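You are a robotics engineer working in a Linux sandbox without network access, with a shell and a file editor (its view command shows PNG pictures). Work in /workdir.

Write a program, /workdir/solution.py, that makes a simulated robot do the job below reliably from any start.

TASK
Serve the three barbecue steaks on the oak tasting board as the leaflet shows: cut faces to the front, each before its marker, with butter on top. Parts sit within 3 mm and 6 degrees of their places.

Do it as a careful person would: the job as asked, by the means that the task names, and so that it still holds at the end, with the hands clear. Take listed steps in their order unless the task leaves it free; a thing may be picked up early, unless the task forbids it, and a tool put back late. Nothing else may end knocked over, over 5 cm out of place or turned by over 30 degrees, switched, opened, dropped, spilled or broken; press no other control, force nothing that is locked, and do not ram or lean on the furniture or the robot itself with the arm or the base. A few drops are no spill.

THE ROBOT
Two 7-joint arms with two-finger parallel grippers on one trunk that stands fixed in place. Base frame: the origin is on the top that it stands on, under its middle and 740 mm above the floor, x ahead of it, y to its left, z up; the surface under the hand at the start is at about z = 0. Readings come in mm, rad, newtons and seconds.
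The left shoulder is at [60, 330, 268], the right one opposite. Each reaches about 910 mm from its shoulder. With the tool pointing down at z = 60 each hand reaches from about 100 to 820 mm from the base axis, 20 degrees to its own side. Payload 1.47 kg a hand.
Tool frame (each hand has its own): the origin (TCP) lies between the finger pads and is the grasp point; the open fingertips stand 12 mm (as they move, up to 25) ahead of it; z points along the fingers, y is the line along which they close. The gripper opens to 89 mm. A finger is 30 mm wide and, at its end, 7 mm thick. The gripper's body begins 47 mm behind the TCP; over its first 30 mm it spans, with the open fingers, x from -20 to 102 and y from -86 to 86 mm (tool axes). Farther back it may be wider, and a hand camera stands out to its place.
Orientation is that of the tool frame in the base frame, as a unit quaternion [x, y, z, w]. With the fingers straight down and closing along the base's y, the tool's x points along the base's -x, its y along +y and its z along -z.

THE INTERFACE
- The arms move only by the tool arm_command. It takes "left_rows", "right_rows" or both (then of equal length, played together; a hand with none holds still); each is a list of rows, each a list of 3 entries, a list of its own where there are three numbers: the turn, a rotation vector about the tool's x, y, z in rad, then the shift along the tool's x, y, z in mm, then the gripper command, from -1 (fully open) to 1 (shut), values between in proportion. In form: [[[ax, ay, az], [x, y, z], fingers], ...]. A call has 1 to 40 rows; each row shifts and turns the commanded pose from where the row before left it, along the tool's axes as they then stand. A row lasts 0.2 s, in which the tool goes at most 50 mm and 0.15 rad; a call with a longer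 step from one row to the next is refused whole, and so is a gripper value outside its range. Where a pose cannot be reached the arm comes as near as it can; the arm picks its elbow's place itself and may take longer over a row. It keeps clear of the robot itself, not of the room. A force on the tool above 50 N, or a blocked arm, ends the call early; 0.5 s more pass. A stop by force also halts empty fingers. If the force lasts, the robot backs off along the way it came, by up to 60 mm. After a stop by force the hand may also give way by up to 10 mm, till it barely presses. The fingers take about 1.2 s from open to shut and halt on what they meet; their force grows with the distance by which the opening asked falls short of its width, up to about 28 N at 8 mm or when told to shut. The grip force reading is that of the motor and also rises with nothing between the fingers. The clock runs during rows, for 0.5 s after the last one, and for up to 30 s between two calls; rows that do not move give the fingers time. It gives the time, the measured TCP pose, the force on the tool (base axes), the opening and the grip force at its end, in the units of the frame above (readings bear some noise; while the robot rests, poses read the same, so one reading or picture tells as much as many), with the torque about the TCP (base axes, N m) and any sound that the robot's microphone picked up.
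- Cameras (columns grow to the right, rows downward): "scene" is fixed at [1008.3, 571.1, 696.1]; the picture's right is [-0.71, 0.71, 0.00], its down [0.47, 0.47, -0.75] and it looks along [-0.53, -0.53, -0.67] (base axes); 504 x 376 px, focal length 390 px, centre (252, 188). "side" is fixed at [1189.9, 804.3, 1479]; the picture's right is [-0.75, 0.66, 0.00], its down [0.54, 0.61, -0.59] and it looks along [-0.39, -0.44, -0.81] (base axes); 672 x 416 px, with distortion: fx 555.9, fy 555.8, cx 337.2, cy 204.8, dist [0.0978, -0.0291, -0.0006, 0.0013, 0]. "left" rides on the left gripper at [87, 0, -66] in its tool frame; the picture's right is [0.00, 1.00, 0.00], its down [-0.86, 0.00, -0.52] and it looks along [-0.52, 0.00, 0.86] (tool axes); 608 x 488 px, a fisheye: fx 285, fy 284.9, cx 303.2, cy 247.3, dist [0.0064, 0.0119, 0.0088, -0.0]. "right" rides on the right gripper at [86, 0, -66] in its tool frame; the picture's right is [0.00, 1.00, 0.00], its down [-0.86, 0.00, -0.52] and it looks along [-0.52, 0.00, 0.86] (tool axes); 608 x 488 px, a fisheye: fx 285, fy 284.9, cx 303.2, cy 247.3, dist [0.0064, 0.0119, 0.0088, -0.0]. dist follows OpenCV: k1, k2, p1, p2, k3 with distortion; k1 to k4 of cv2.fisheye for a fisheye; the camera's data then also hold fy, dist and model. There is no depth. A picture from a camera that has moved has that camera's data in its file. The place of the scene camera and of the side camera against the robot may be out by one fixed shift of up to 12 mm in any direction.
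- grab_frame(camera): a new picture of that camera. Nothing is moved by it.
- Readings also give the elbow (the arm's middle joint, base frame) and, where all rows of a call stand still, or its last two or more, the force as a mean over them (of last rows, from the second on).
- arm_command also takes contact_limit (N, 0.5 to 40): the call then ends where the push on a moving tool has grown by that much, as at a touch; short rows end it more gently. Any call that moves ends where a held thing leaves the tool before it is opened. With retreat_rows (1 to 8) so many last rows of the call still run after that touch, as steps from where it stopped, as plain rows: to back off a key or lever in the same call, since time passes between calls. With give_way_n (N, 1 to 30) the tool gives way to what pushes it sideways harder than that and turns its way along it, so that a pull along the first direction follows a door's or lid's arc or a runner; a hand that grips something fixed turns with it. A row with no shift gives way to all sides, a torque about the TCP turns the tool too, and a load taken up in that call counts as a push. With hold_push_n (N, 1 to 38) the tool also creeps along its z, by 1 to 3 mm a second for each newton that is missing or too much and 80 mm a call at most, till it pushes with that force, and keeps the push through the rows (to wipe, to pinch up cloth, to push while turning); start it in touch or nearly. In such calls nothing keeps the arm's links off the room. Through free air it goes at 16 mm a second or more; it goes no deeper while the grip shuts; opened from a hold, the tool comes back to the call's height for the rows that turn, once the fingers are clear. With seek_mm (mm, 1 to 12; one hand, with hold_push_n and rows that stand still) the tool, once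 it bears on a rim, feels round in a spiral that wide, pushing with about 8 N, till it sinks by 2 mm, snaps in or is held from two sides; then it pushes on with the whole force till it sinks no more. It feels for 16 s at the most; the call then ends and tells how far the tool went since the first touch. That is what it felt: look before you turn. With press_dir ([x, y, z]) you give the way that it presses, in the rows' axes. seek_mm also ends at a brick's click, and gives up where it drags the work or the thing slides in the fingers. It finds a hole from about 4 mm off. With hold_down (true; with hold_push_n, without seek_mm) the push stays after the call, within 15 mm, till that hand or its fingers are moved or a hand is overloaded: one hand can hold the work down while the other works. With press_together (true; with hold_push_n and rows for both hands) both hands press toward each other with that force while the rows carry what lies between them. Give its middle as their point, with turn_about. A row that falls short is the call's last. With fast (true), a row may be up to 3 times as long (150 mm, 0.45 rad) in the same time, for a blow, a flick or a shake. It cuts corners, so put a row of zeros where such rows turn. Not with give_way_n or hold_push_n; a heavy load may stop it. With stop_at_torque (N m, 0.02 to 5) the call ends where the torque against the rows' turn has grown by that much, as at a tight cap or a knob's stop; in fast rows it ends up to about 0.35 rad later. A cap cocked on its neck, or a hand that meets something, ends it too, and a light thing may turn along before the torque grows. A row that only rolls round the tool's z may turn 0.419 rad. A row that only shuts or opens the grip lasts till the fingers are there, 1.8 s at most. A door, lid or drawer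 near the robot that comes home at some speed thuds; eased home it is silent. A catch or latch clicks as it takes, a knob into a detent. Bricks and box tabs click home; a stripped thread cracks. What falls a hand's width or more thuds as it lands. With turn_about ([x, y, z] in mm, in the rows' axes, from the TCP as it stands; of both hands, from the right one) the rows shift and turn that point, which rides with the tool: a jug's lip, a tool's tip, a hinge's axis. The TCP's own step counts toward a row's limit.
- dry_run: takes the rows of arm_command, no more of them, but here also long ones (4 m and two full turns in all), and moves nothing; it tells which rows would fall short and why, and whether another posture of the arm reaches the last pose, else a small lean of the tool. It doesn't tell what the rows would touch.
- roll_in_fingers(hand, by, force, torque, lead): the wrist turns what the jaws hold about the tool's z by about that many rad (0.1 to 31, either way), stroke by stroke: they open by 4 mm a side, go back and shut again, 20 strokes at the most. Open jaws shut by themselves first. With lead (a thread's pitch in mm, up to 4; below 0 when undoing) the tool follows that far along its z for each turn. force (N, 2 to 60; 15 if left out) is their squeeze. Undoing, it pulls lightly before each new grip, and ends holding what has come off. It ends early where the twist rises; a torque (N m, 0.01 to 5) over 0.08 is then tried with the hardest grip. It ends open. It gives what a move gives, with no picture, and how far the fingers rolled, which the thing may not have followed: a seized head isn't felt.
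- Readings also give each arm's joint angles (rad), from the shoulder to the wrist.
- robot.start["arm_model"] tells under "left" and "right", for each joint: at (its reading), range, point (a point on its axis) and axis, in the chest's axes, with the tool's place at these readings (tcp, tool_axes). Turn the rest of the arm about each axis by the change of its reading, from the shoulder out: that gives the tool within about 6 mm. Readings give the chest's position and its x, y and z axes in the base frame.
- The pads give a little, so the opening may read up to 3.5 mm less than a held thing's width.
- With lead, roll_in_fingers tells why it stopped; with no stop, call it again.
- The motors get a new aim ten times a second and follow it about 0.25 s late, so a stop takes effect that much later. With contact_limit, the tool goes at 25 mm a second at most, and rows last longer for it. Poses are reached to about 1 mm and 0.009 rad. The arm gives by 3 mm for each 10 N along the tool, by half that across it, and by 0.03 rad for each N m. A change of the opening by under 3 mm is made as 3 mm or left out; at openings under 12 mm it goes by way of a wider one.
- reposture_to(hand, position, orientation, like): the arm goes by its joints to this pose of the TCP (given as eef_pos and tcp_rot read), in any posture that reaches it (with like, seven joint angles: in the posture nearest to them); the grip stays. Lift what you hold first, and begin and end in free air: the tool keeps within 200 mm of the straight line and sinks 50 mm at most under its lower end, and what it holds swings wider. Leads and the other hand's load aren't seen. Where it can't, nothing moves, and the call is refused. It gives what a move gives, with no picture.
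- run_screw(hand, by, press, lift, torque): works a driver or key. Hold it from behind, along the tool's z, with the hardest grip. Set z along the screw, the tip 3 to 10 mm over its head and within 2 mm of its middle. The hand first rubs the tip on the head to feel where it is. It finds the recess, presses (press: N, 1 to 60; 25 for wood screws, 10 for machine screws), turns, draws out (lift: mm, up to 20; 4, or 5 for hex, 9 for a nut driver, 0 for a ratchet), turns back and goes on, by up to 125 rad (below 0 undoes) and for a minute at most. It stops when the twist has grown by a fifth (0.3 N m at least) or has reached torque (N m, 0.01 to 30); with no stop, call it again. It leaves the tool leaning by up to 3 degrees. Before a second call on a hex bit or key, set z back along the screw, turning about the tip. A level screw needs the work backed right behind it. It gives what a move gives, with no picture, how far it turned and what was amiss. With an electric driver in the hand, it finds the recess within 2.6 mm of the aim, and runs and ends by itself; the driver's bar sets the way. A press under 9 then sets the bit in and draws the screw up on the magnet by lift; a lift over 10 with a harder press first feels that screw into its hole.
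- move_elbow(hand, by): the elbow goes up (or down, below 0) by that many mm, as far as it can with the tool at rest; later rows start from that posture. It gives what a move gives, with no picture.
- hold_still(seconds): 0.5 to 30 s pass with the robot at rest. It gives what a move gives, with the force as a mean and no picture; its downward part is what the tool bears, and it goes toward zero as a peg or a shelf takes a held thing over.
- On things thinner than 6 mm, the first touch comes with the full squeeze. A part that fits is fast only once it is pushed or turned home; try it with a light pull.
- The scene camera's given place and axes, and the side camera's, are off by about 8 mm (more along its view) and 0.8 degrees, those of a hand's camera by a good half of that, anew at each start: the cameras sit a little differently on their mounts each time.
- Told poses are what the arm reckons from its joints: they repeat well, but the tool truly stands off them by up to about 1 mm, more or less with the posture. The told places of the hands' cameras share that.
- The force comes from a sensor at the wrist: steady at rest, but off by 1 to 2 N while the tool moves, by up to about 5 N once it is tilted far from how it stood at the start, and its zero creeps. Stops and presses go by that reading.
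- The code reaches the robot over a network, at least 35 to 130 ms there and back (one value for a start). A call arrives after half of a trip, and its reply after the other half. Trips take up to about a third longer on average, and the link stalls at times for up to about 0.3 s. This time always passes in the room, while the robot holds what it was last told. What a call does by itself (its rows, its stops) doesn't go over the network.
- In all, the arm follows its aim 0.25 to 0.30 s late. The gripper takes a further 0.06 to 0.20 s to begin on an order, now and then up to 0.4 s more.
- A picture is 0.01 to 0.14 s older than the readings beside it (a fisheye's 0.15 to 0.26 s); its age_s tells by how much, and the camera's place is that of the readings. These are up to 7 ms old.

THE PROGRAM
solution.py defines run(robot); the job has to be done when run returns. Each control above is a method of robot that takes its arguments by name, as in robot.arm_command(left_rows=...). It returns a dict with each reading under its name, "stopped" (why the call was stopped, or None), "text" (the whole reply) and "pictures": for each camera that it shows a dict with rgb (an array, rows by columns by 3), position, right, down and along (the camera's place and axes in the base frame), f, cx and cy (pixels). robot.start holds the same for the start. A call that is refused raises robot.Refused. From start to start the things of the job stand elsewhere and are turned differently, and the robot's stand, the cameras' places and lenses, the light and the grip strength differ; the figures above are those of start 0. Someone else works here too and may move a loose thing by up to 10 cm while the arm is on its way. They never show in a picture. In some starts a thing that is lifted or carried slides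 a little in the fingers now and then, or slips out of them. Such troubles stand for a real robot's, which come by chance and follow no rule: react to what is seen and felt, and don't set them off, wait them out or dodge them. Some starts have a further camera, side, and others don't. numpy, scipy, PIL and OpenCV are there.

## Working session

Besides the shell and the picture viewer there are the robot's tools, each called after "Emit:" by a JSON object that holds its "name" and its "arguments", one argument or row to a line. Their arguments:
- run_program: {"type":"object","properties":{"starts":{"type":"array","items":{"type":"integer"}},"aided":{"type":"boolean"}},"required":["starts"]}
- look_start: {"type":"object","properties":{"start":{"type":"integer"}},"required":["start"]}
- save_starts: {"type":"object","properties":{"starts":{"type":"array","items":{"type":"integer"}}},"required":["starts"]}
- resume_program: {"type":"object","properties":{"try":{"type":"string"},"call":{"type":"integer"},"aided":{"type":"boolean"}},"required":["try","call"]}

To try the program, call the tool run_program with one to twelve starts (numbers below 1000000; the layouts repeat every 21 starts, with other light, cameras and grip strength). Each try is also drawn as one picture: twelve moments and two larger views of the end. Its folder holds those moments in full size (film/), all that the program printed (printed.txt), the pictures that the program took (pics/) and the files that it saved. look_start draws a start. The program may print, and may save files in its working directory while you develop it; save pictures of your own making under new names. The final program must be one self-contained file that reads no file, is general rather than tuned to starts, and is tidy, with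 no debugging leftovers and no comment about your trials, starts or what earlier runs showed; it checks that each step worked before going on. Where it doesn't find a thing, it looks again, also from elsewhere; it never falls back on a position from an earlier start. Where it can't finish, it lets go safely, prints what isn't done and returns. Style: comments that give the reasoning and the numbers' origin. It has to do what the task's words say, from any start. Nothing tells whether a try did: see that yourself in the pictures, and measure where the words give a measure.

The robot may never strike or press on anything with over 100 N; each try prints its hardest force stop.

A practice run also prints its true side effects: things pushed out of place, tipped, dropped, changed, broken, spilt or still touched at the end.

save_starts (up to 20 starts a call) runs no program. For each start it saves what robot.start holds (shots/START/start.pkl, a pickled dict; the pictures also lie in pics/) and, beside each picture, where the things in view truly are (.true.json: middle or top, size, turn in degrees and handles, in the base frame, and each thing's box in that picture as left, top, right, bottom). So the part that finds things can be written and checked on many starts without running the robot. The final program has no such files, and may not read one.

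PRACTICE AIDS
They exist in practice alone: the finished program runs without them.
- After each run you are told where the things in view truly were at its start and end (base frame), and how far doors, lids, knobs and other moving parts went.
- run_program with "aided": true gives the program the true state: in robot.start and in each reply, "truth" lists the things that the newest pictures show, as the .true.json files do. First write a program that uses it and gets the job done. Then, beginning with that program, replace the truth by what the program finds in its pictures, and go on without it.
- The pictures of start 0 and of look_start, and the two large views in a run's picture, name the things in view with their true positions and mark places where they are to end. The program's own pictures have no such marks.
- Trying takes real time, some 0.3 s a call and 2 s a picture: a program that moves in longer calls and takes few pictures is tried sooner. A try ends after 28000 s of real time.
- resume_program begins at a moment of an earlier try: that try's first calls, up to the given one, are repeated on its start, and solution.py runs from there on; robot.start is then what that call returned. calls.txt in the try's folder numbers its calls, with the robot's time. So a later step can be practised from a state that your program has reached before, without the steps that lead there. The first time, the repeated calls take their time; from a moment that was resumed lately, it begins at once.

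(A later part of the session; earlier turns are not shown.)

View /workdir/v/c2_t5.png

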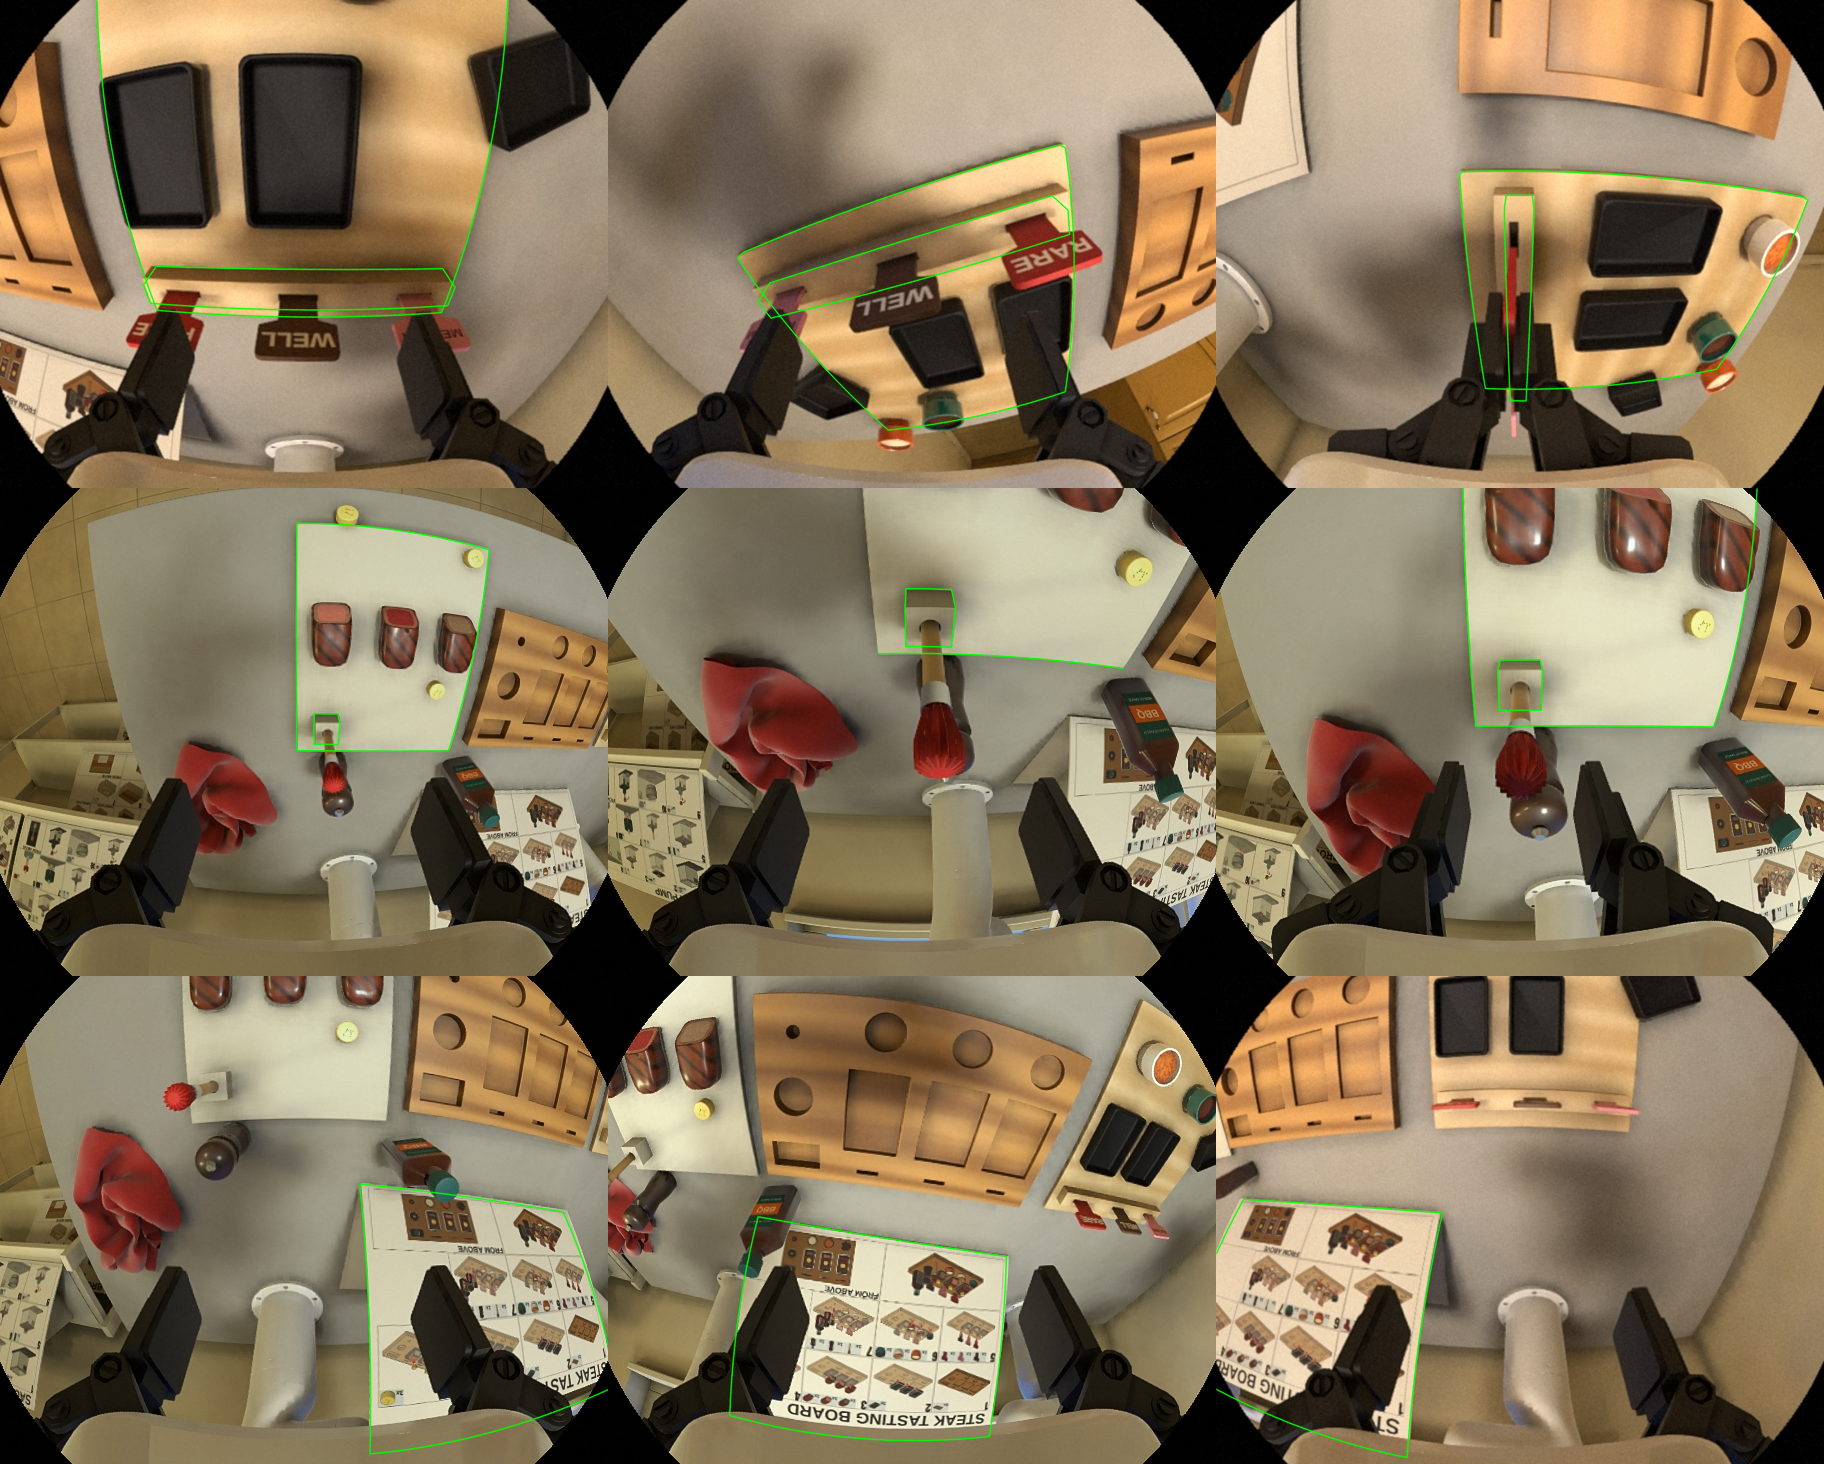

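```bash
cd /workdir && ls -la . src v | head -150 && cat src/a_base.py src/b_shapes.py
```

```text
.:
total 116
drwxr-xr-x  8 agent agent 4096 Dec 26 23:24 .
drwxr-xr-x 22 root  root  4096 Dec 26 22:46 ..
-rw-r--r--  1 agent agent 4447 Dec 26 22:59 cal1.py
-rw-r--r--  1 agent agent 1503 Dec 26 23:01 cal2.py
-rw-r--r--  1 agent agent 1923 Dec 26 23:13 d1.py
-rw-r--r--  1 agent agent 3536 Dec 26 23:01 devlib.py
-rw-r--r--  1 agent agent 2709 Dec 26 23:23 dv.py
-rw-r--r--  1 agent agent  744 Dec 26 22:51 e1.py
-rw-r--r--  1 agent agent 2096 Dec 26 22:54 e2.py
-rw-r--r--  1 agent agent 1870 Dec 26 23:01 e3.py
-rw-r--r--  1 agent agent 1313 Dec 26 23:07 e4.py
-rw-r--r--  1 agent agent  315 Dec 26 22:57 kin.py
-rw-r--r--  1 agent agent 3014 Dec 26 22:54 mot.py
drwxr-xr-x  2 agent agent 4096 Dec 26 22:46 pics
drwxr-xr-x 28 agent agent 4096 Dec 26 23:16 runs
-rw-r--r--  1 agent agent 1194 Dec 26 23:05 s1.py
-rw-r--r--  1 agent agent 4022 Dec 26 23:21 shapefit.py
drwxr-xr-x 23 agent agent 4096 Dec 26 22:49 shots
-rw-r--r--  1 agent agent 1923 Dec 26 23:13 solution.py
drwxr-xr-x  2 agent agent 4096 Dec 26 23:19 src
drwxr-xr-x  3 agent agent 4096 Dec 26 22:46 start0
-rw-r--r--  1 agent agent  673 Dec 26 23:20 t1.py
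-rw-r--r--  1 agent agent 1090 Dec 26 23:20 t2.py
-rw-r--r--  1 agent agent 3088 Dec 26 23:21 t3.py
-rw-r--r--  1 agent agent 1141 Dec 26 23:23 t4.py
-rw-r--r--  1 agent agent 1440 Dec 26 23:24 t5.py
drwxr-xr-x  2 agent agent 4096 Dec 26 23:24 v

src:
total 44
drwxr-xr-x 2 agent agent 4096 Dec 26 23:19 .
drwxr-xr-x 8 agent agent 4096 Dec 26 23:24 ..
-rw-r--r-- 1 agent agent 2092 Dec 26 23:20 a_base.py
-rw-r--r-- 1 agent agent 8702 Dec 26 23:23 b_shapes.py
-rw-r--r-- 1 agent agent 8953 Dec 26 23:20 c_vision.py
-rw-r--r-- 1 agent agent 6921 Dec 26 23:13 d_arm.py

v:
total 37976
drwxr-xr-x 2 agent agent    4096 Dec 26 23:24 .
drwxr-xr-x 8 agent agent    4096 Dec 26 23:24 ..
-rw-r--r-- 1 agent agent 2515730 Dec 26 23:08 c2_a.png
-rw-r--r-- 1 agent agent 3661528 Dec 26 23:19 c2_grip.png
-rw-r--r-- 1 agent agent 2113820 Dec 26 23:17 c2_held.png
-rw-r--r-- 1 agent agent 4663290 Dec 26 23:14 c2_s10.png
-rw-r--r-- 1 agent agent 3739312 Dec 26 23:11 c2_scenes.png
-rw-r--r-- 1 agent agent 3139137 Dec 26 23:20 c2_shape1.png
-rw-r--r-- 1 agent agent 3491345 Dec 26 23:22 c2_shape2.png
-rw-r--r-- 1 agent agent 2343839 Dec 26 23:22 c2_shape3.png
-rw-r--r-- 1 agent agent 5357800 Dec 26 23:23 c2_t4.png
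-rw-r--r-- 1 agent agent 3937597 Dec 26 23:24 c2_t5.png
-rw-r--r-- 1 agent agent     909 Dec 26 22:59 cal1.pkl
-rw-r--r-- 1 agent agent     781 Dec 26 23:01 mount0.pkl
-rw-r--r-- 1 agent agent   14140 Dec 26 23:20 mounts.pkl
-rw-r--r-- 1 agent agent 1172372 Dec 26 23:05 p1.png
-rw-r--r-- 1 agent agent 1154263 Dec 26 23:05 p2.png
-rw-r--r-- 1 agent agent 1441534 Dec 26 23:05 p3.png
-rw-r--r-- 1 agent agent   63484 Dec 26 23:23 poses.pkl
-rw-r--r-- 1 agent agent   28012 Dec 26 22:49 truth.txt
"""Serve three steaks on the oak tasting board as its leaflet shows.

Lengths are in mm, forces in N. A pose is a 4 x 4 matrix, in the base frame unless said otherwise.
"""
import itertools
from math import atan2, ceil, cos, degrees, pi, radians, sin

import cv2
import numpy as np
from numpy.linalg import inv, norm
from scipy.ndimage import gaussian_filter1d
from scipy.optimize import least_squares
from scipy.spatial import ConvexHull
from scipy.spatial.transform import Rotation


class Trouble(Exception):
    """A step did not work out; the text says how."""


# ---------------------------------------------------------------- poses

X, Y, Z = np.eye(3)


def shift(x=0.0, y=0.0, z=0.0):
    pose = np.eye(4)
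    pose[:3, 3] = x, y, z
    return pose


def turn(vector):
    pose = np.eye(4)
    pose[:3, :3] = cv2.Rodrigues(np.array(vector, float))[0]
    return pose


def about(axis, angle):
    """A turn by an angle in degrees."""
    return turn(np.asarray(axis) * radians(angle))


def turn_of(pose):
    return Rotation.from_matrix(pose[:3, :3]).as_rotvec()


def moved(pose, points):
    return np.asarray(points) @ pose[:3, :3].T + pose[:3, 3]


def gap(a, b):
    """Distance and angle in degrees between two poses."""
    cosine = (np.sum(a[:3, :3] * b[:3, :3]) - 1) / 2
    return norm(a[:3, 3] - b[:3, 3]), degrees(np.arccos(np.clip(cosine, -1, 1)))


def between(a, b, share):
    step = inv(a) @ b
    return a @ shift(*step[:3, 3] * share) @ turn(turn_of(step) * share)


def swing(a, b):
    """The smallest turn, as a rotation vector, that takes direction a to direction b."""
    axis = np.cross(a, b)
    return axis * atan2(norm(axis), a @ b) / max(norm(axis), 1e-9)


def lean(pose):
    """Degrees between a pose's z axis and the vertical."""
    return degrees(np.arccos(np.clip(pose[2, 2], -1, 1)))


def wrapped(angle):
    return (angle + pi) % (2 * pi) - pi


def unit(vectors):
    return vectors / np.maximum(norm(vectors, axis=-1, keepdims=True), 1e-9)


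DOWN = np.diag([-1.0, 1.0, -1.0, 1.0])  # fingers down, closing along y, camera looking along +x


# ---------------------------------------------------------------- shapes

class Solid:
    """A convex piece of one colour. A patch is only colour on another piece and has no outline to trust."""

    def __init__(self, colour, *outlines, patch=False):
        self.colour, self.patch = colour, patch
        points = np.vstack(outlines)
        hull = ConvexHull(points)
        self.corners = points[hull.vertices]
        self.middle = (self.corners.min(0) + self.corners.max(0)) / 2
        self.radius = norm(self.corners - self.middle, axis=1).max()
        self.planes, plane_of = np.unique(hull.equations.round(5), axis=0, return_inverse=True)
        pairs = [(plane_of[i], plane_of[j], np.delete(hull.simplices[i], k))
                 for i, others in enumerate(hull.neighbors) for k, j in enumerate(others)
                 if plane_of[i] < plane_of[j]]
        self.sides = np.array([pair[:2] for pair in pairs])
        self.edges = points[np.array([pair[2] for pair in pairs])]
        self.triangles = points[hull.simplices]

    def outside(self, points):
        """About how far points lie outside; negative within."""
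        return (points @ self.planes[:, :3].T + self.planes[:, 3]).max(-1)

    def entry(self, eye, rays):
        """How far along each unit ray the piece begins; infinite for a miss."""
        slope = rays @ self.planes[:, :3].T
        crossing = -(self.planes[:, :3] @ eye + self.planes[:, 3]) / np.where(slope == 0, 1e-12, slope)
        near = np.where(slope < 0, crossing, -np.inf).max(1)
        far = np.where(slope >= 0, crossing, np.inf).min(1)
        return np.where((near < far) & (near > 0), near, np.inf)

    def outline(self, eye):
        """The edges between the faces that the eye sees and those that it does not."""
        seen = self.planes[:, :3] @ eye + self.planes[:, 3] > 0
        return self.edges[seen[self.sides[:, 0]] != seen[self.sides[:, 1]]]

    def skin(self, spacing):
        """Points spread evenly over the surface."""
        a, b, c = self.triangles.transpose(1, 0, 2)
        area = np.cumsum(norm(np.cross(b - a, c - a), axis=1) / 2)
        count = ceil(area[-1] / spacing ** 2)
        pick = np.searchsorted(area, (np.arange(count) + 0.5) / count * area[-1])
        u, v = (np.arange(count) * np.array([[0.7549], [0.5698]]) + 0.5) % 1  # a low-discrepancy sequence
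        u, v = np.where(u + v > 1, [1 - u, 1 - v], [u, v])
        return a[pick] + u[:, None] * (b - a)[pick] + v[:, None] * (c - a)[pick]


def circle(diameter, z, x=0, y=0):
    angles = np.arange(32) * pi / 16
    return np.c_[x + diameter / 2 * np.cos(angles), y + diameter / 2 * np.sin(angles), np.full(32, z)]


def oblong(width, length, z, radius=0, x=0, y=0):
    """A rectangle with rounded corners, anticlockwise."""
    arc = np.linspace(0, pi / 2, 5 if radius else 1)
    return np.array([[x + sx * (width / 2 - radius) + radius * cos(a + k * pi / 2),
                      y + sy * (length / 2 - radius) + radius * sin(a + k * pi / 2), z]
                     for k, (sx, sy) in enumerate([(1, 1), (-1, 1), (-1, -1), (1, -1)]) for a in arc])


def block(colour, xs, ys, zs, **options):
    return Solid(colour, list(itertools.product(xs, ys, zs)), **options)


def turned(colour, *rings, **options):
    """A round piece from (z, diameter) pairs."""
    return Solid(colour, *[circle(diameter, z) for z, diameter in rings], **options)


def plate(colour, thickness, *levels):
    """A flat upright piece from (z, width) pairs."""
    return Solid(colour, *[oblong(width, thickness, z) for z, width in levels])


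# Every shape has its origin in the middle of its foot, z up and its front toward -y. The sizes were
# measured by fitting these models to close pictures from the hand cameras.

def dish():
    return [Solid("iron", oblong(52.4, 86.2, 0, 4.5), oblong(56.1, 89.9, 1.2, 5.8), oblong(57.7, 91.5, 3.9, 5.8),
                  oblong(57.7, 91.5, 17.4, 5.8), oblong(56.6, 90.4, 17.9, 5.3))]


def steak(core):
    def section(y, width, top, slant=0):
        side = width / 2
        half = [(side - 6, 0), (side - 1.8, 1.8), (side, 6), (side, top - 6), (side - 1.8, top - 1.8), (side - 6, top)]
        return np.array([[sign * x, y + slant * z, z] for x, z in half for sign in (1, -1)])

    face = section(-36.2, 43.6, 28.2, 0.73)
    inner = face.mean(0) + (face - face.mean(0)) * 0.72
    return [Solid("crust", face, section(15, 43.6, 28.2), section(28.8, 37.4, 27.4), section(34.4, 27, 25.7),
                  section(36.2, 19, 22.8)),
            Solid(core, inner, inner - 0.2 * Y, patch=True)]


def butter():
    return [turned("butter", (0, 23.7), (12, 23.7))]


def marker(colour):
    return [plate(colour, 3.9, (36.5, 23.6), (39.6, 42.5), (42.6, 45.6), (60.8, 45.6), (63, 43.6), (64, 39.2)),
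            plate(colour, 3.9, (0, 19.8), (3, 23.6), (37, 23.6))]


def dip(cup, filling):
    return [turned(cup, (9.5, 36), (12.5, 43.8), (32, 43.8)), turned(cup, (0, 32.5), (1.8, 36), (9.5, 36)),
            turned(filling, (32, 34), (32.2, 34), patch=True)]


def bottle():
    return [Solid("sauce", oblong(47, 23, 0, 6), oblong(53, 29, 1.4, 8), oblong(55.4, 31.3, 4.7, 9),
                  oblong(55.4, 31.3, 90.4, 9), circle(20, 113.5)),
            turned("sauce", (113.5, 20), (120.6, 20)), turned("teal", (120.6, 25.6), (138, 25.6)),
            block("label", (-21, 21), (-15.8, 15.8), (22, 82), patch=True),
            block("orange", (-21, 21), (-15.9, 15.9), (40, 62), patch=True)]


def mill():
    return [turned("walnut", (0, 37), (2.5, 41.8), (16.5, 41.8), (49, 32.9)),
            turned("walnut", (49, 32.9), (74, 39.8), (77, 26)),
            turned("walnut", (77, 26), (84, 38.4), (98.4, 38.4), (105.6, 23)), turned("walnut", (105.6, 7), (113.3, 7))]


def brush():
    return [turned("red", (97, 14.7), (114, 22), (125.5, 22.3), (129, 16.8)), turned("white", (83, 14.7), (97, 14.7)),
            turned("pine", (0, 8.5), (1.8, 11.8), (83, 11.8))]


def gripper(opening):
    """The hand in its tool frame: pads first, then links and body, last what its own camera never sees."""
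    tip, inner = fingertip(opening), opening / 2
    pads, links = [], []
    for side in (1, -1):
        pads += [block("hand", (-15.5, 15.5), (side * inner, side * (inner + 7.5)), (tip - 9, tip)),
                 block("hand", (-15.5, 15.5), (side * inner, side * (inner + 14)), (tip - 46, tip - 8))]
        corners = [(inner, tip - 40), (inner + 18, tip - 38), (inner + 44, tip - 66), (inner + 44, tip - 80),
                   (40, -100), (0, -60), (inner, tip - 52)]
        links.append(Solid("hand", [(x, side * y, z) for x in (-17, 17) for y, z in corners]))
    body = Solid("hand", oblong(42, 104, -48), oblong(76, 104, -85), oblong(76, 90, -140))
    stalk = Solid("hand", oblong(30, 24, -85, x=85), oblong(30, 24, -145, x=25))
    return pads + links + [body, stalk, block("hand", (73, 113), (-20, 20), (-96, -56)),
                           block("hand", (-54, 0), (-25, 25), (-115, -72)), turned("hand", (-300, 100), (-140, 100))]


def fingertip(opening):
    """How far the fingertips stand ahead of the tool's origin."""
    return np.sqrt(55 ** 2 - (opening / 2 - 9) ** 2) - 30


BOARD_TOP = 22
COLUMNS = (-122, -42, 38)
# Rims of the board's pockets, as they lie in its top; the front of the board is toward -y.
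RIMS = [rim for x in COLUMNS for rim in (oblong(59.6, 93.6, BOARD_TOP, 0, x, 12), oblong(25.3, 5.3, BOARD_TOP, 0, x, 86),
                                         circle(37.7, BOARD_TOP, x, -74))]
RIMS += [oblong(57.7, 33.6, BOARD_TOP, 0, 124, 72), circle(43.6, BOARD_TOP, 124, 0), circle(13.6, BOARD_TOP, 124, -68)]


class Thing:
    """A rigid thing of convex pieces and where it is believed to be."""

    def __init__(self, name, solids, pose=None, rims=()):
        self.name, self.solids, self.pose, self.rims = name, solids, pose, rims
        self.corners = np.vstack([solid.corners for solid in solids])
        self.middle = (self.corners.min(0) + self.corners.max(0)) / 2
        self.radius = norm(self.corners - self.middle, axis=1).max()

    @property
    def centre(self):
        return moved(self.pose, self.middle)

    def outside(self, points):
        return np.min([solid.outside(points) for solid in self.solids], axis=0)


def board():
    return [block("oak", (-165, 165), (-105, 105), (0, BOARD_TOP))]


def pine_tray():
    return [block("pine", (-120, 120), (-150, 150), (0, 9)), block("pine", (-105, 105), (105, 125), (9, 27))]


def white_tray():
    return [block("tray", (-120, 120), (-150, 150), (0, 9)), block("tray", (64, 96), (89, 121), (9, 35))]


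def leaflet():
    return [Solid("paper", oblong(436, 2, 0), oblong(436, 2, 290, y=181))]
```

```bash
cd /workdir && cat src/c_vision.py src/d_arm.py
```

```text
# ---------------------------------------------------------------- pictures

class View:
    """A picture from a hand's fisheye camera, with the tool's pose at that moment."""

    def __init__(self, picture, arm):
        self.raw = np.asarray(picture["rgb"], np.uint8)
        self.focal = np.array([picture["f"], picture.get("fy", picture["f"])])
        self.centre = np.array([picture["cx"], picture["cy"]])
        self.dist = picture["dist"]
        self.rgb = self.raw.astype(np.float32)
        self.arm, self.tool = arm, arm.pose
        self.hand = Thing("hand", gripper(arm.opening)[:7], arm.pose)

    @property
    def eye(self):
        return self.tool @ self.arm.mount

    def project(self, points):
        local = moved(inv(self.eye), points)
        off_axis = np.hypot(local[..., 0], local[..., 1]) + 1e-9
        angle = np.arctan2(off_axis, local[..., 2])
        square, (k1, k2, k3, k4) = angle * angle, self.dist
        bent = angle * (1 + square * (k1 + square * (k2 + square * (k3 + square * k4))))
        return local[..., :2] * (bent / off_axis)[..., None] * self.focal + self.centre

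    def inside(self, pixels):
        """Which pixels lie in the picture and within the lens's circle."""
        size = np.array(self.raw.shape[1::-1])
        return ((pixels > 5) & (pixels < size - 6)).all(-1) & (norm(pixels - self.centre, axis=-1) < 1.05 * self.focal[0])


def first_hits(eye, points, things):
    """For the ray through each point: the first thing that it meets and the colour there."""
    rays = unit(points - eye)
    nearest, who, colour = np.full(len(rays), np.inf), np.full(len(rays), None), np.full(len(rays), "table", object)

    def passing(centre, radius, among):
        along = rays[among] @ (centre - eye)
        return among[(norm(centre - eye) ** 2 - along ** 2 < radius ** 2) & (along > -radius)]

    for thing in things:
        near = passing(thing.centre, thing.radius, np.arange(len(rays)))
        for solid in thing.solids if len(near) else ():
            close = passing(moved(thing.pose, solid.middle), solid.radius, near)
            if len(close):
                distance = solid.entry((eye - thing.pose[:3, 3]) @ thing.pose[:3, :3], rays[close] @ thing.pose[:3, :3])
                first = distance < nearest[close]
                nearest[close[first]], who[close[first]], colour[close[first]] = distance[first], thing, solid.colour
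    return who, colour


class Edges:
    """Points about 3 pixels apart on the edges that a thing should show in a view."""

    def __init__(self, thing, view, others):
        self.view, eye = view, view.eye[:3, 3]
        local_eye = moved(inv(thing.pose), eye)
        if thing.rims:
            # Of a board, only the edges of its top face: those at its foot are blurred by shadows.
            loops = [oblong(*np.ptp(thing.corners, axis=0)[:2], BOARD_TOP)] + [rim[::-1] for rim in thing.rims]
            lines = np.vstack([np.stack([loop, np.roll(loop, -1, 0)], 1) for loop in loops])
            outward = np.cross(lines[:, 1] - lines[:, 0], Z)
        else:
            pieces = [(solid.outline(local_eye), solid.middle) for solid in thing.solids if not solid.patch]
            lines = np.vstack([edges for edges, _ in pieces])
            outward = np.vstack([edges[:, 0] - middle for edges, middle in pieces])
        across = np.cross(lines[:, 1] - lines[:, 0], lines[:, 0] - local_eye)
        lengths = norm(across, axis=1) / norm(lines.mean(1) - local_eye, axis=1) ** 2 * view.focal[0]
        ends = np.cumsum(np.r_[0, lengths])
        stations = np.arange(1.5, ends[-1], max(3, ends[-1] / 500))
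        line = np.searchsorted(ends, stations) - 1
        share = ((stations - ends[line]) / lengths[line])[:, None]
        points = moved(thing.pose, lines[line, 0] * (1 - share) + lines[line, 1] * share)
        normals = unit(across * np.sign((across * outward).sum(1))[:, None])[line] @ thing.pose[:3, :3].T
        pixels = view.project(points)
        steps = view.project(points + normals) - pixels
        scale = norm(steps, axis=1)  # pixels for each mm
        scene = [thing, view.hand] + [other for other in others if other is not thing]
        margin = normals * (1.5 / scale)[:, None]
        who, colour = first_hits(eye, np.vstack([points - margin, points + margin]), scene)
        (owner, behind), (inner, outer) = np.split(who, 2), np.split(colour, 2)
        keep = view.inside(pixels) & (owner == thing) & (outer != "hand")
        if thing.rims:
            keep &= (behind == thing) | (behind == None)  # noqa: E711 (compares element by element)
        else:
            keep &= inner != outer
        self.points, self.normals, self.pixels, self.scale = points[keep], normals[keep], pixels[keep], scale[keep]
        self.directions, self.inner, self.outer = unit(steps[keep]), inner[keep], outer[keep]
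        self.pocket = (behind == thing)[keep] & bool(thing.rims)

    def search(self, reach):
        """Looks across each edge for the picture's own; sets where it is (mm outward) and how clear."""
        offsets = np.arange(-reach - 2, reach + 2.1, 0.5)
        along = self.directions[:, None, ::-1] * [1, -1]
        line = self.pixels[:, None] + offsets[:, None] * self.directions[:, None]
        profile = np.mean([cv2.remap(self.view.rgb, np.float32(line + side * along), None, cv2.INTER_CUBIC)
                           for side in (-1, 0, 1)], axis=0)
        slope = gaussian_filter1d(profile, 1.2, axis=1, order=1) * 2
        # A pocket is darker than the top beside it.
        strength = np.where(self.pocket[:, None], -slope.sum(2) / 1.73, norm(slope, axis=2))
        peak = (strength >= np.roll(strength, 1, 1)) & (strength > np.roll(strength, -1, 1)) & (abs(offsets) <= reach)
        merit = peak * strength * np.exp(-0.5 * (offsets / reach) ** 2)
        best, rows = merit[:, 1:-1].argmax(1) + 1, np.arange(len(merit))
        a, b, c = (strength[rows, best + k] for k in (-1, 0, 1))
        self.found = (offsets[best] + 0.25 * np.clip((a - c) / np.minimum(a - 2 * b + c, -1e-6), -2, 2)) / self.scale
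        self.weight = np.clip((b * peak[rows, best] - 3) / 10, 0, 1)


def fit(thing, views, others, slack, reaches=(6, 4, 2.5, 2), frame=None):
    """Moves a thing till its edges lie on those in the views; gives the share of them that do.

    slack is how far its pose may be out, along (mm) and about (degrees) the axes of frame.
    """
    frame = shift(*thing.centre) if frame is None else frame
    start, change = thing.pose, np.zeros(6)
    stiffness = np.diag(1 / np.r_[slack[:3], np.radians(slack[3:])] ** 2)
    share = 0
    for reach in reaches:
        edges = [e for e in (Edges(thing, view, others) for view in views) if len(e.points)]
        if not edges:
            return 0
        for e in edges:
            e.search(reach)
        points, normals, scale, found, weight = (np.concatenate([getattr(e, name) for e in edges])
                                                 for name in ("points", "normals", "scale", "found", "weight"))
        normals = normals @ frame[:3, :3]
        arms = moved(inv(frame), points) - change[:3]
        slopes = np.c_[normals, np.cross(arms, normals)] * scale[:, None]
        step = np.zeros(6)
        for width in (reach, reach / 2, reach / 4, reach / 4):
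            miss = found * scale - slopes @ step
            trust = weight / (1 + (miss / width) ** 2)
            step = np.linalg.solve(slopes.T * trust @ slopes + stiffness,
                                   slopes.T * trust @ (found * scale) - stiffness @ change)
        change = np.r_[change[:3] + step[:3], turn_of(turn(step[3:]) @ turn(change[3:]))]
        thing.pose = frame @ shift(*change[:3]) @ turn(change[3:]) @ inv(frame) @ start
        share = np.mean(weight * np.exp(-miss ** 2))
    return share


def calibrate(arm, views, board):
    """Finds how a hand's camera sits from views of the board at several turns of the wrist."""
    seen = []
    for view in views:
        copy = Thing("board", board.solids, board.pose, RIMS)
        share = fit(copy, [view], [], (8, 8, 6, 1, 1, 1), (12, 9, 6, 4, 3, 2, 2))
        seen.append((view.tool, inv(view.eye) @ copy.pose, share))

    def misses(x):
        mount, pose = MOUNT @ shift(*x[:3]) @ turn(x[3:6]), board.pose @ shift(*x[6:9]) @ turn(x[9:])
        errors = [inv(pose) @ tool @ mount @ relative for tool, relative, _ in seen]
        # The joints place the tool within 0.4 mm; the board lies flat on the top, which is at z = 0.
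        return np.concatenate([np.r_[e[:3, 3] / [0.4, 0.4, 0.4], turn_of(e) / 0.004] for e in errors]
                              + [[pose[2, 3] / 0.5], pose[2, :2] / 0.004, x[:3] / 10, x[3:6] / 0.02])

    result = least_squares(misses, np.zeros(12), x_scale="jac")
    x = result.x
    arm.mount = MOUNT @ shift(*x[:3]) @ turn(x[3:6])
    board.pose = board.pose @ shift(*x[6:9]) @ turn(x[9:])
    return [s[2] for s in seen], result.fun


# ---------------------------------------------------------------- the arms

OPEN = 89.0
# The camera on its stalk as the robot's description gives it; the survey finds how it really sits.
MOUNT = shift(86.6, 0, -66) @ about(Y, -31.2) @ about(Z, 90)


class Arm:
    """One arm with its gripper and camera."""

    def __init__(self, robot, side):
        self.robot, self.side = robot, side
        self.sign = 1 if side == "left" else -1
        self.model = {key: np.array(value, float) for key, value in robot.start["arm_model"][side].items()}
        self.chest = shift(*robot.start["chest position"])
        self.chest[:3, :3] = np.transpose(robot.start["chest axes"])
        self.shoulder = moved(self.chest, self.model["point"][0])
        self.mount = MOUNT
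        self.asked = OPEN
        self.aim = None
        self.solved = {}
        self.note(robot.start)

    def note(self, reply):
        self.pose = shift(*reply[self.side + "_eef_pos"])
        self.pose[:3, :3] = Rotation.from_quat(reply[self.side + "_tcp_rot"]).as_matrix()
        self.joints = np.array(reply[self.side + "_joint angles"])
        self.force = np.array(reply[self.side + "_wrist_force"])
        self.moment = np.array(reply[self.side + "_moment"])
        self.opening = reply[self.side + "_opening"]
        self.squeeze = reply[self.side + "_finger_force"]
        self.stopped = reply["stopped"]
        # Rows add to the commanded pose, which is not told. The joints stick a few tenths of a mm
        # off it at random, so each reading moves the estimate of it only half way.
        if self.aim is None or self.stopped or gap(self.aim, self.pose)[0] > 2.5:
            self.aim = self.pose
        else:
            self.aim = between(self.aim, self.pose, 0.5)

    def chain(self, joints):
        """The tool's pose, and a point and direction of each joint's axis."""
        frame, points, axes = self.chest, [], []
        for angle, point, axis in zip(joints - self.model["at"], self.model["point"], self.model["axis"]):
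            points.append(moved(frame, point))
            axes.append(frame[:3, :3] @ axis)
            link = turn(axis * angle)
            link[:3, 3] = point - link[:3, :3] @ point
            frame = frame @ link
        tool = shift(*self.model["tcp"])
        tool[:3, :3] = self.model["tool_axes"].T
        return frame @ tool, np.array(points), np.array(axes)

    def posture(self, pose):
        """Joint angles for a pose with the elbow at its highest, or None where it is out of reach."""
        key = tuple(np.round(np.r_[pose[:3, 3] / 4, pose[:3, 2] * 50]))
        if key not in self.solved:
            self.solved[key] = self.reach_for(pose[:3, 3], pose[:3, 2])
        if self.solved[key] is None:
            return None
        joints, tool, points = self.solved[key]
        roll = atan2(pose[:3, 0] @ tool[:3, 1], pose[:3, 0] @ tool[:3, 0])
        way = np.sign(self.model["axis"][6] @ self.model["tool_axes"][2])
        return np.r_[joints[:6], wrapped(roll * way)]

    def reach_for(self, place, direction):
        """Damped least squares on the five joints that set the tool's place and direction."""
        free = [0, 1, 3, 4, 5]
        joints = np.array([-self.sign * self.bearing(place), 0, 0, 2, 0, 1.2, 0])
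        for _ in range(25):
            tool, points, axes = self.chain(joints)
            miss = np.r_[place - tool[:3, 3], 200 * (direction - tool[:3, 2])]
            if norm(miss) < 1:
                low, high = self.model["range"].T
                inside = np.all((joints > low + 0.15) & (joints < high - 0.15))
                # The arm is straight with its wrist 649 mm from the shoulder.
                return (joints, tool, points) if inside and norm(points[4] - self.shoulder) < 638 else None
            slope = np.c_[np.cross(axes, tool[:3, 3] - points), 200 * np.cross(axes, tool[:3, 2])][free]
            step = np.linalg.solve(slope @ slope.T + 100 * np.eye(5), slope @ miss)
            joints[free] += step * min(1, 0.5 / norm(step))
        return None

    def bearing(self, place):
        return atan2(place[1] - self.shoulder[1], place[0] - self.shoulder[0])

    def path(self, start, end, roll, pace):
        """Poses of the rows from start to end, with the last joint turning by about roll."""
        tilts = [swing(-Z, pose[:3, 2]) for pose in (start, end)]
        level = [turn(-tilt) @ pose @ DOWN for tilt, pose in zip(tilts, (start, end))]
        yaws = [atan2(pose[1, 0], pose[0, 0]) for pose in level]
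        expected = self.sign * roll + self.bearing(end[:3, 3]) - self.bearing(start[:3, 3])
        spin = expected + wrapped(yaws[1] - yaws[0] - expected)
        line, tip = end[:3, 3] - start[:3, 3], tilts[1] - tilts[0]
        full_rows = max(norm(line) / pace, np.hypot(abs(spin) + 0.4 * norm(tip), norm(tip)) / 0.14)
        # Fast moves speed up and slow down over two rows, so that nothing is jerked in the fingers.
        count = ceil(full_rows) + 2 if pace > 5 else max(1, ceil(full_rows))
        speeds = np.minimum(np.minimum(np.arange(count) + 1, count - np.arange(count)), 3 if pace > 5 else 1)
        return [shift(*start[:3, 3] + s * line) @ turn(tilts[0] + s * tip) @ turn(Z * (yaws[0] + s * spin)) @ DOWN
                for s in np.cumsum(speeds) / speeds.sum()]

    def play(self, poses, **options):
        """Runs one row for each pose; False if the robot stopped on the way."""
        for first in range(0, len(poses), 40):
            part = poses[first:first + 40]
            steps = [inv(a) @ b for a, b in zip([self.aim] + part, part)]
            rows = [[turn_of(s).tolist(), s[:3, 3].tolist(), float(1 - 2 * self.asked / OPEN)] for s in steps]
            self.aim = part[-1]
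            self.note(self.robot.arm_command(**{self.side + "_rows": rows}, **options))
            if self.stopped:
                return False
        return True

    def travel(self, *poses, pace=40):
        """Goes through free air, in straight lines from pose to pose."""
        rows, start, last = [], self.aim, self.joints[6]
        for pose in poses:
            joints = self.posture(pose)
            if joints is None:
                raise Trouble(f"the {self.side} arm cannot reach {pose[:3, 3].round()}")
            if max(gap(start, pose)) > 0.05:
                rows += self.path(start, pose, joints[6] - last, pace)
            start, last = pose, joints[6]
        if not self.play(rows):
            raise Trouble(f"the {self.side} arm was stopped: {self.stopped}")

    def rest(self):
        self.note(self.robot.hold_still(seconds=0.5))

    def reposture(self, pose):
        quaternion = Rotation.from_matrix(pose[:3, :3]).as_quat()
        self.aim = None
        self.note(self.robot.reposture_to(hand=self.side, position=pose[:3, 3].tolist(),
                                          orientation=quaternion.tolist(), like=self.posture(pose).tolist()))
```

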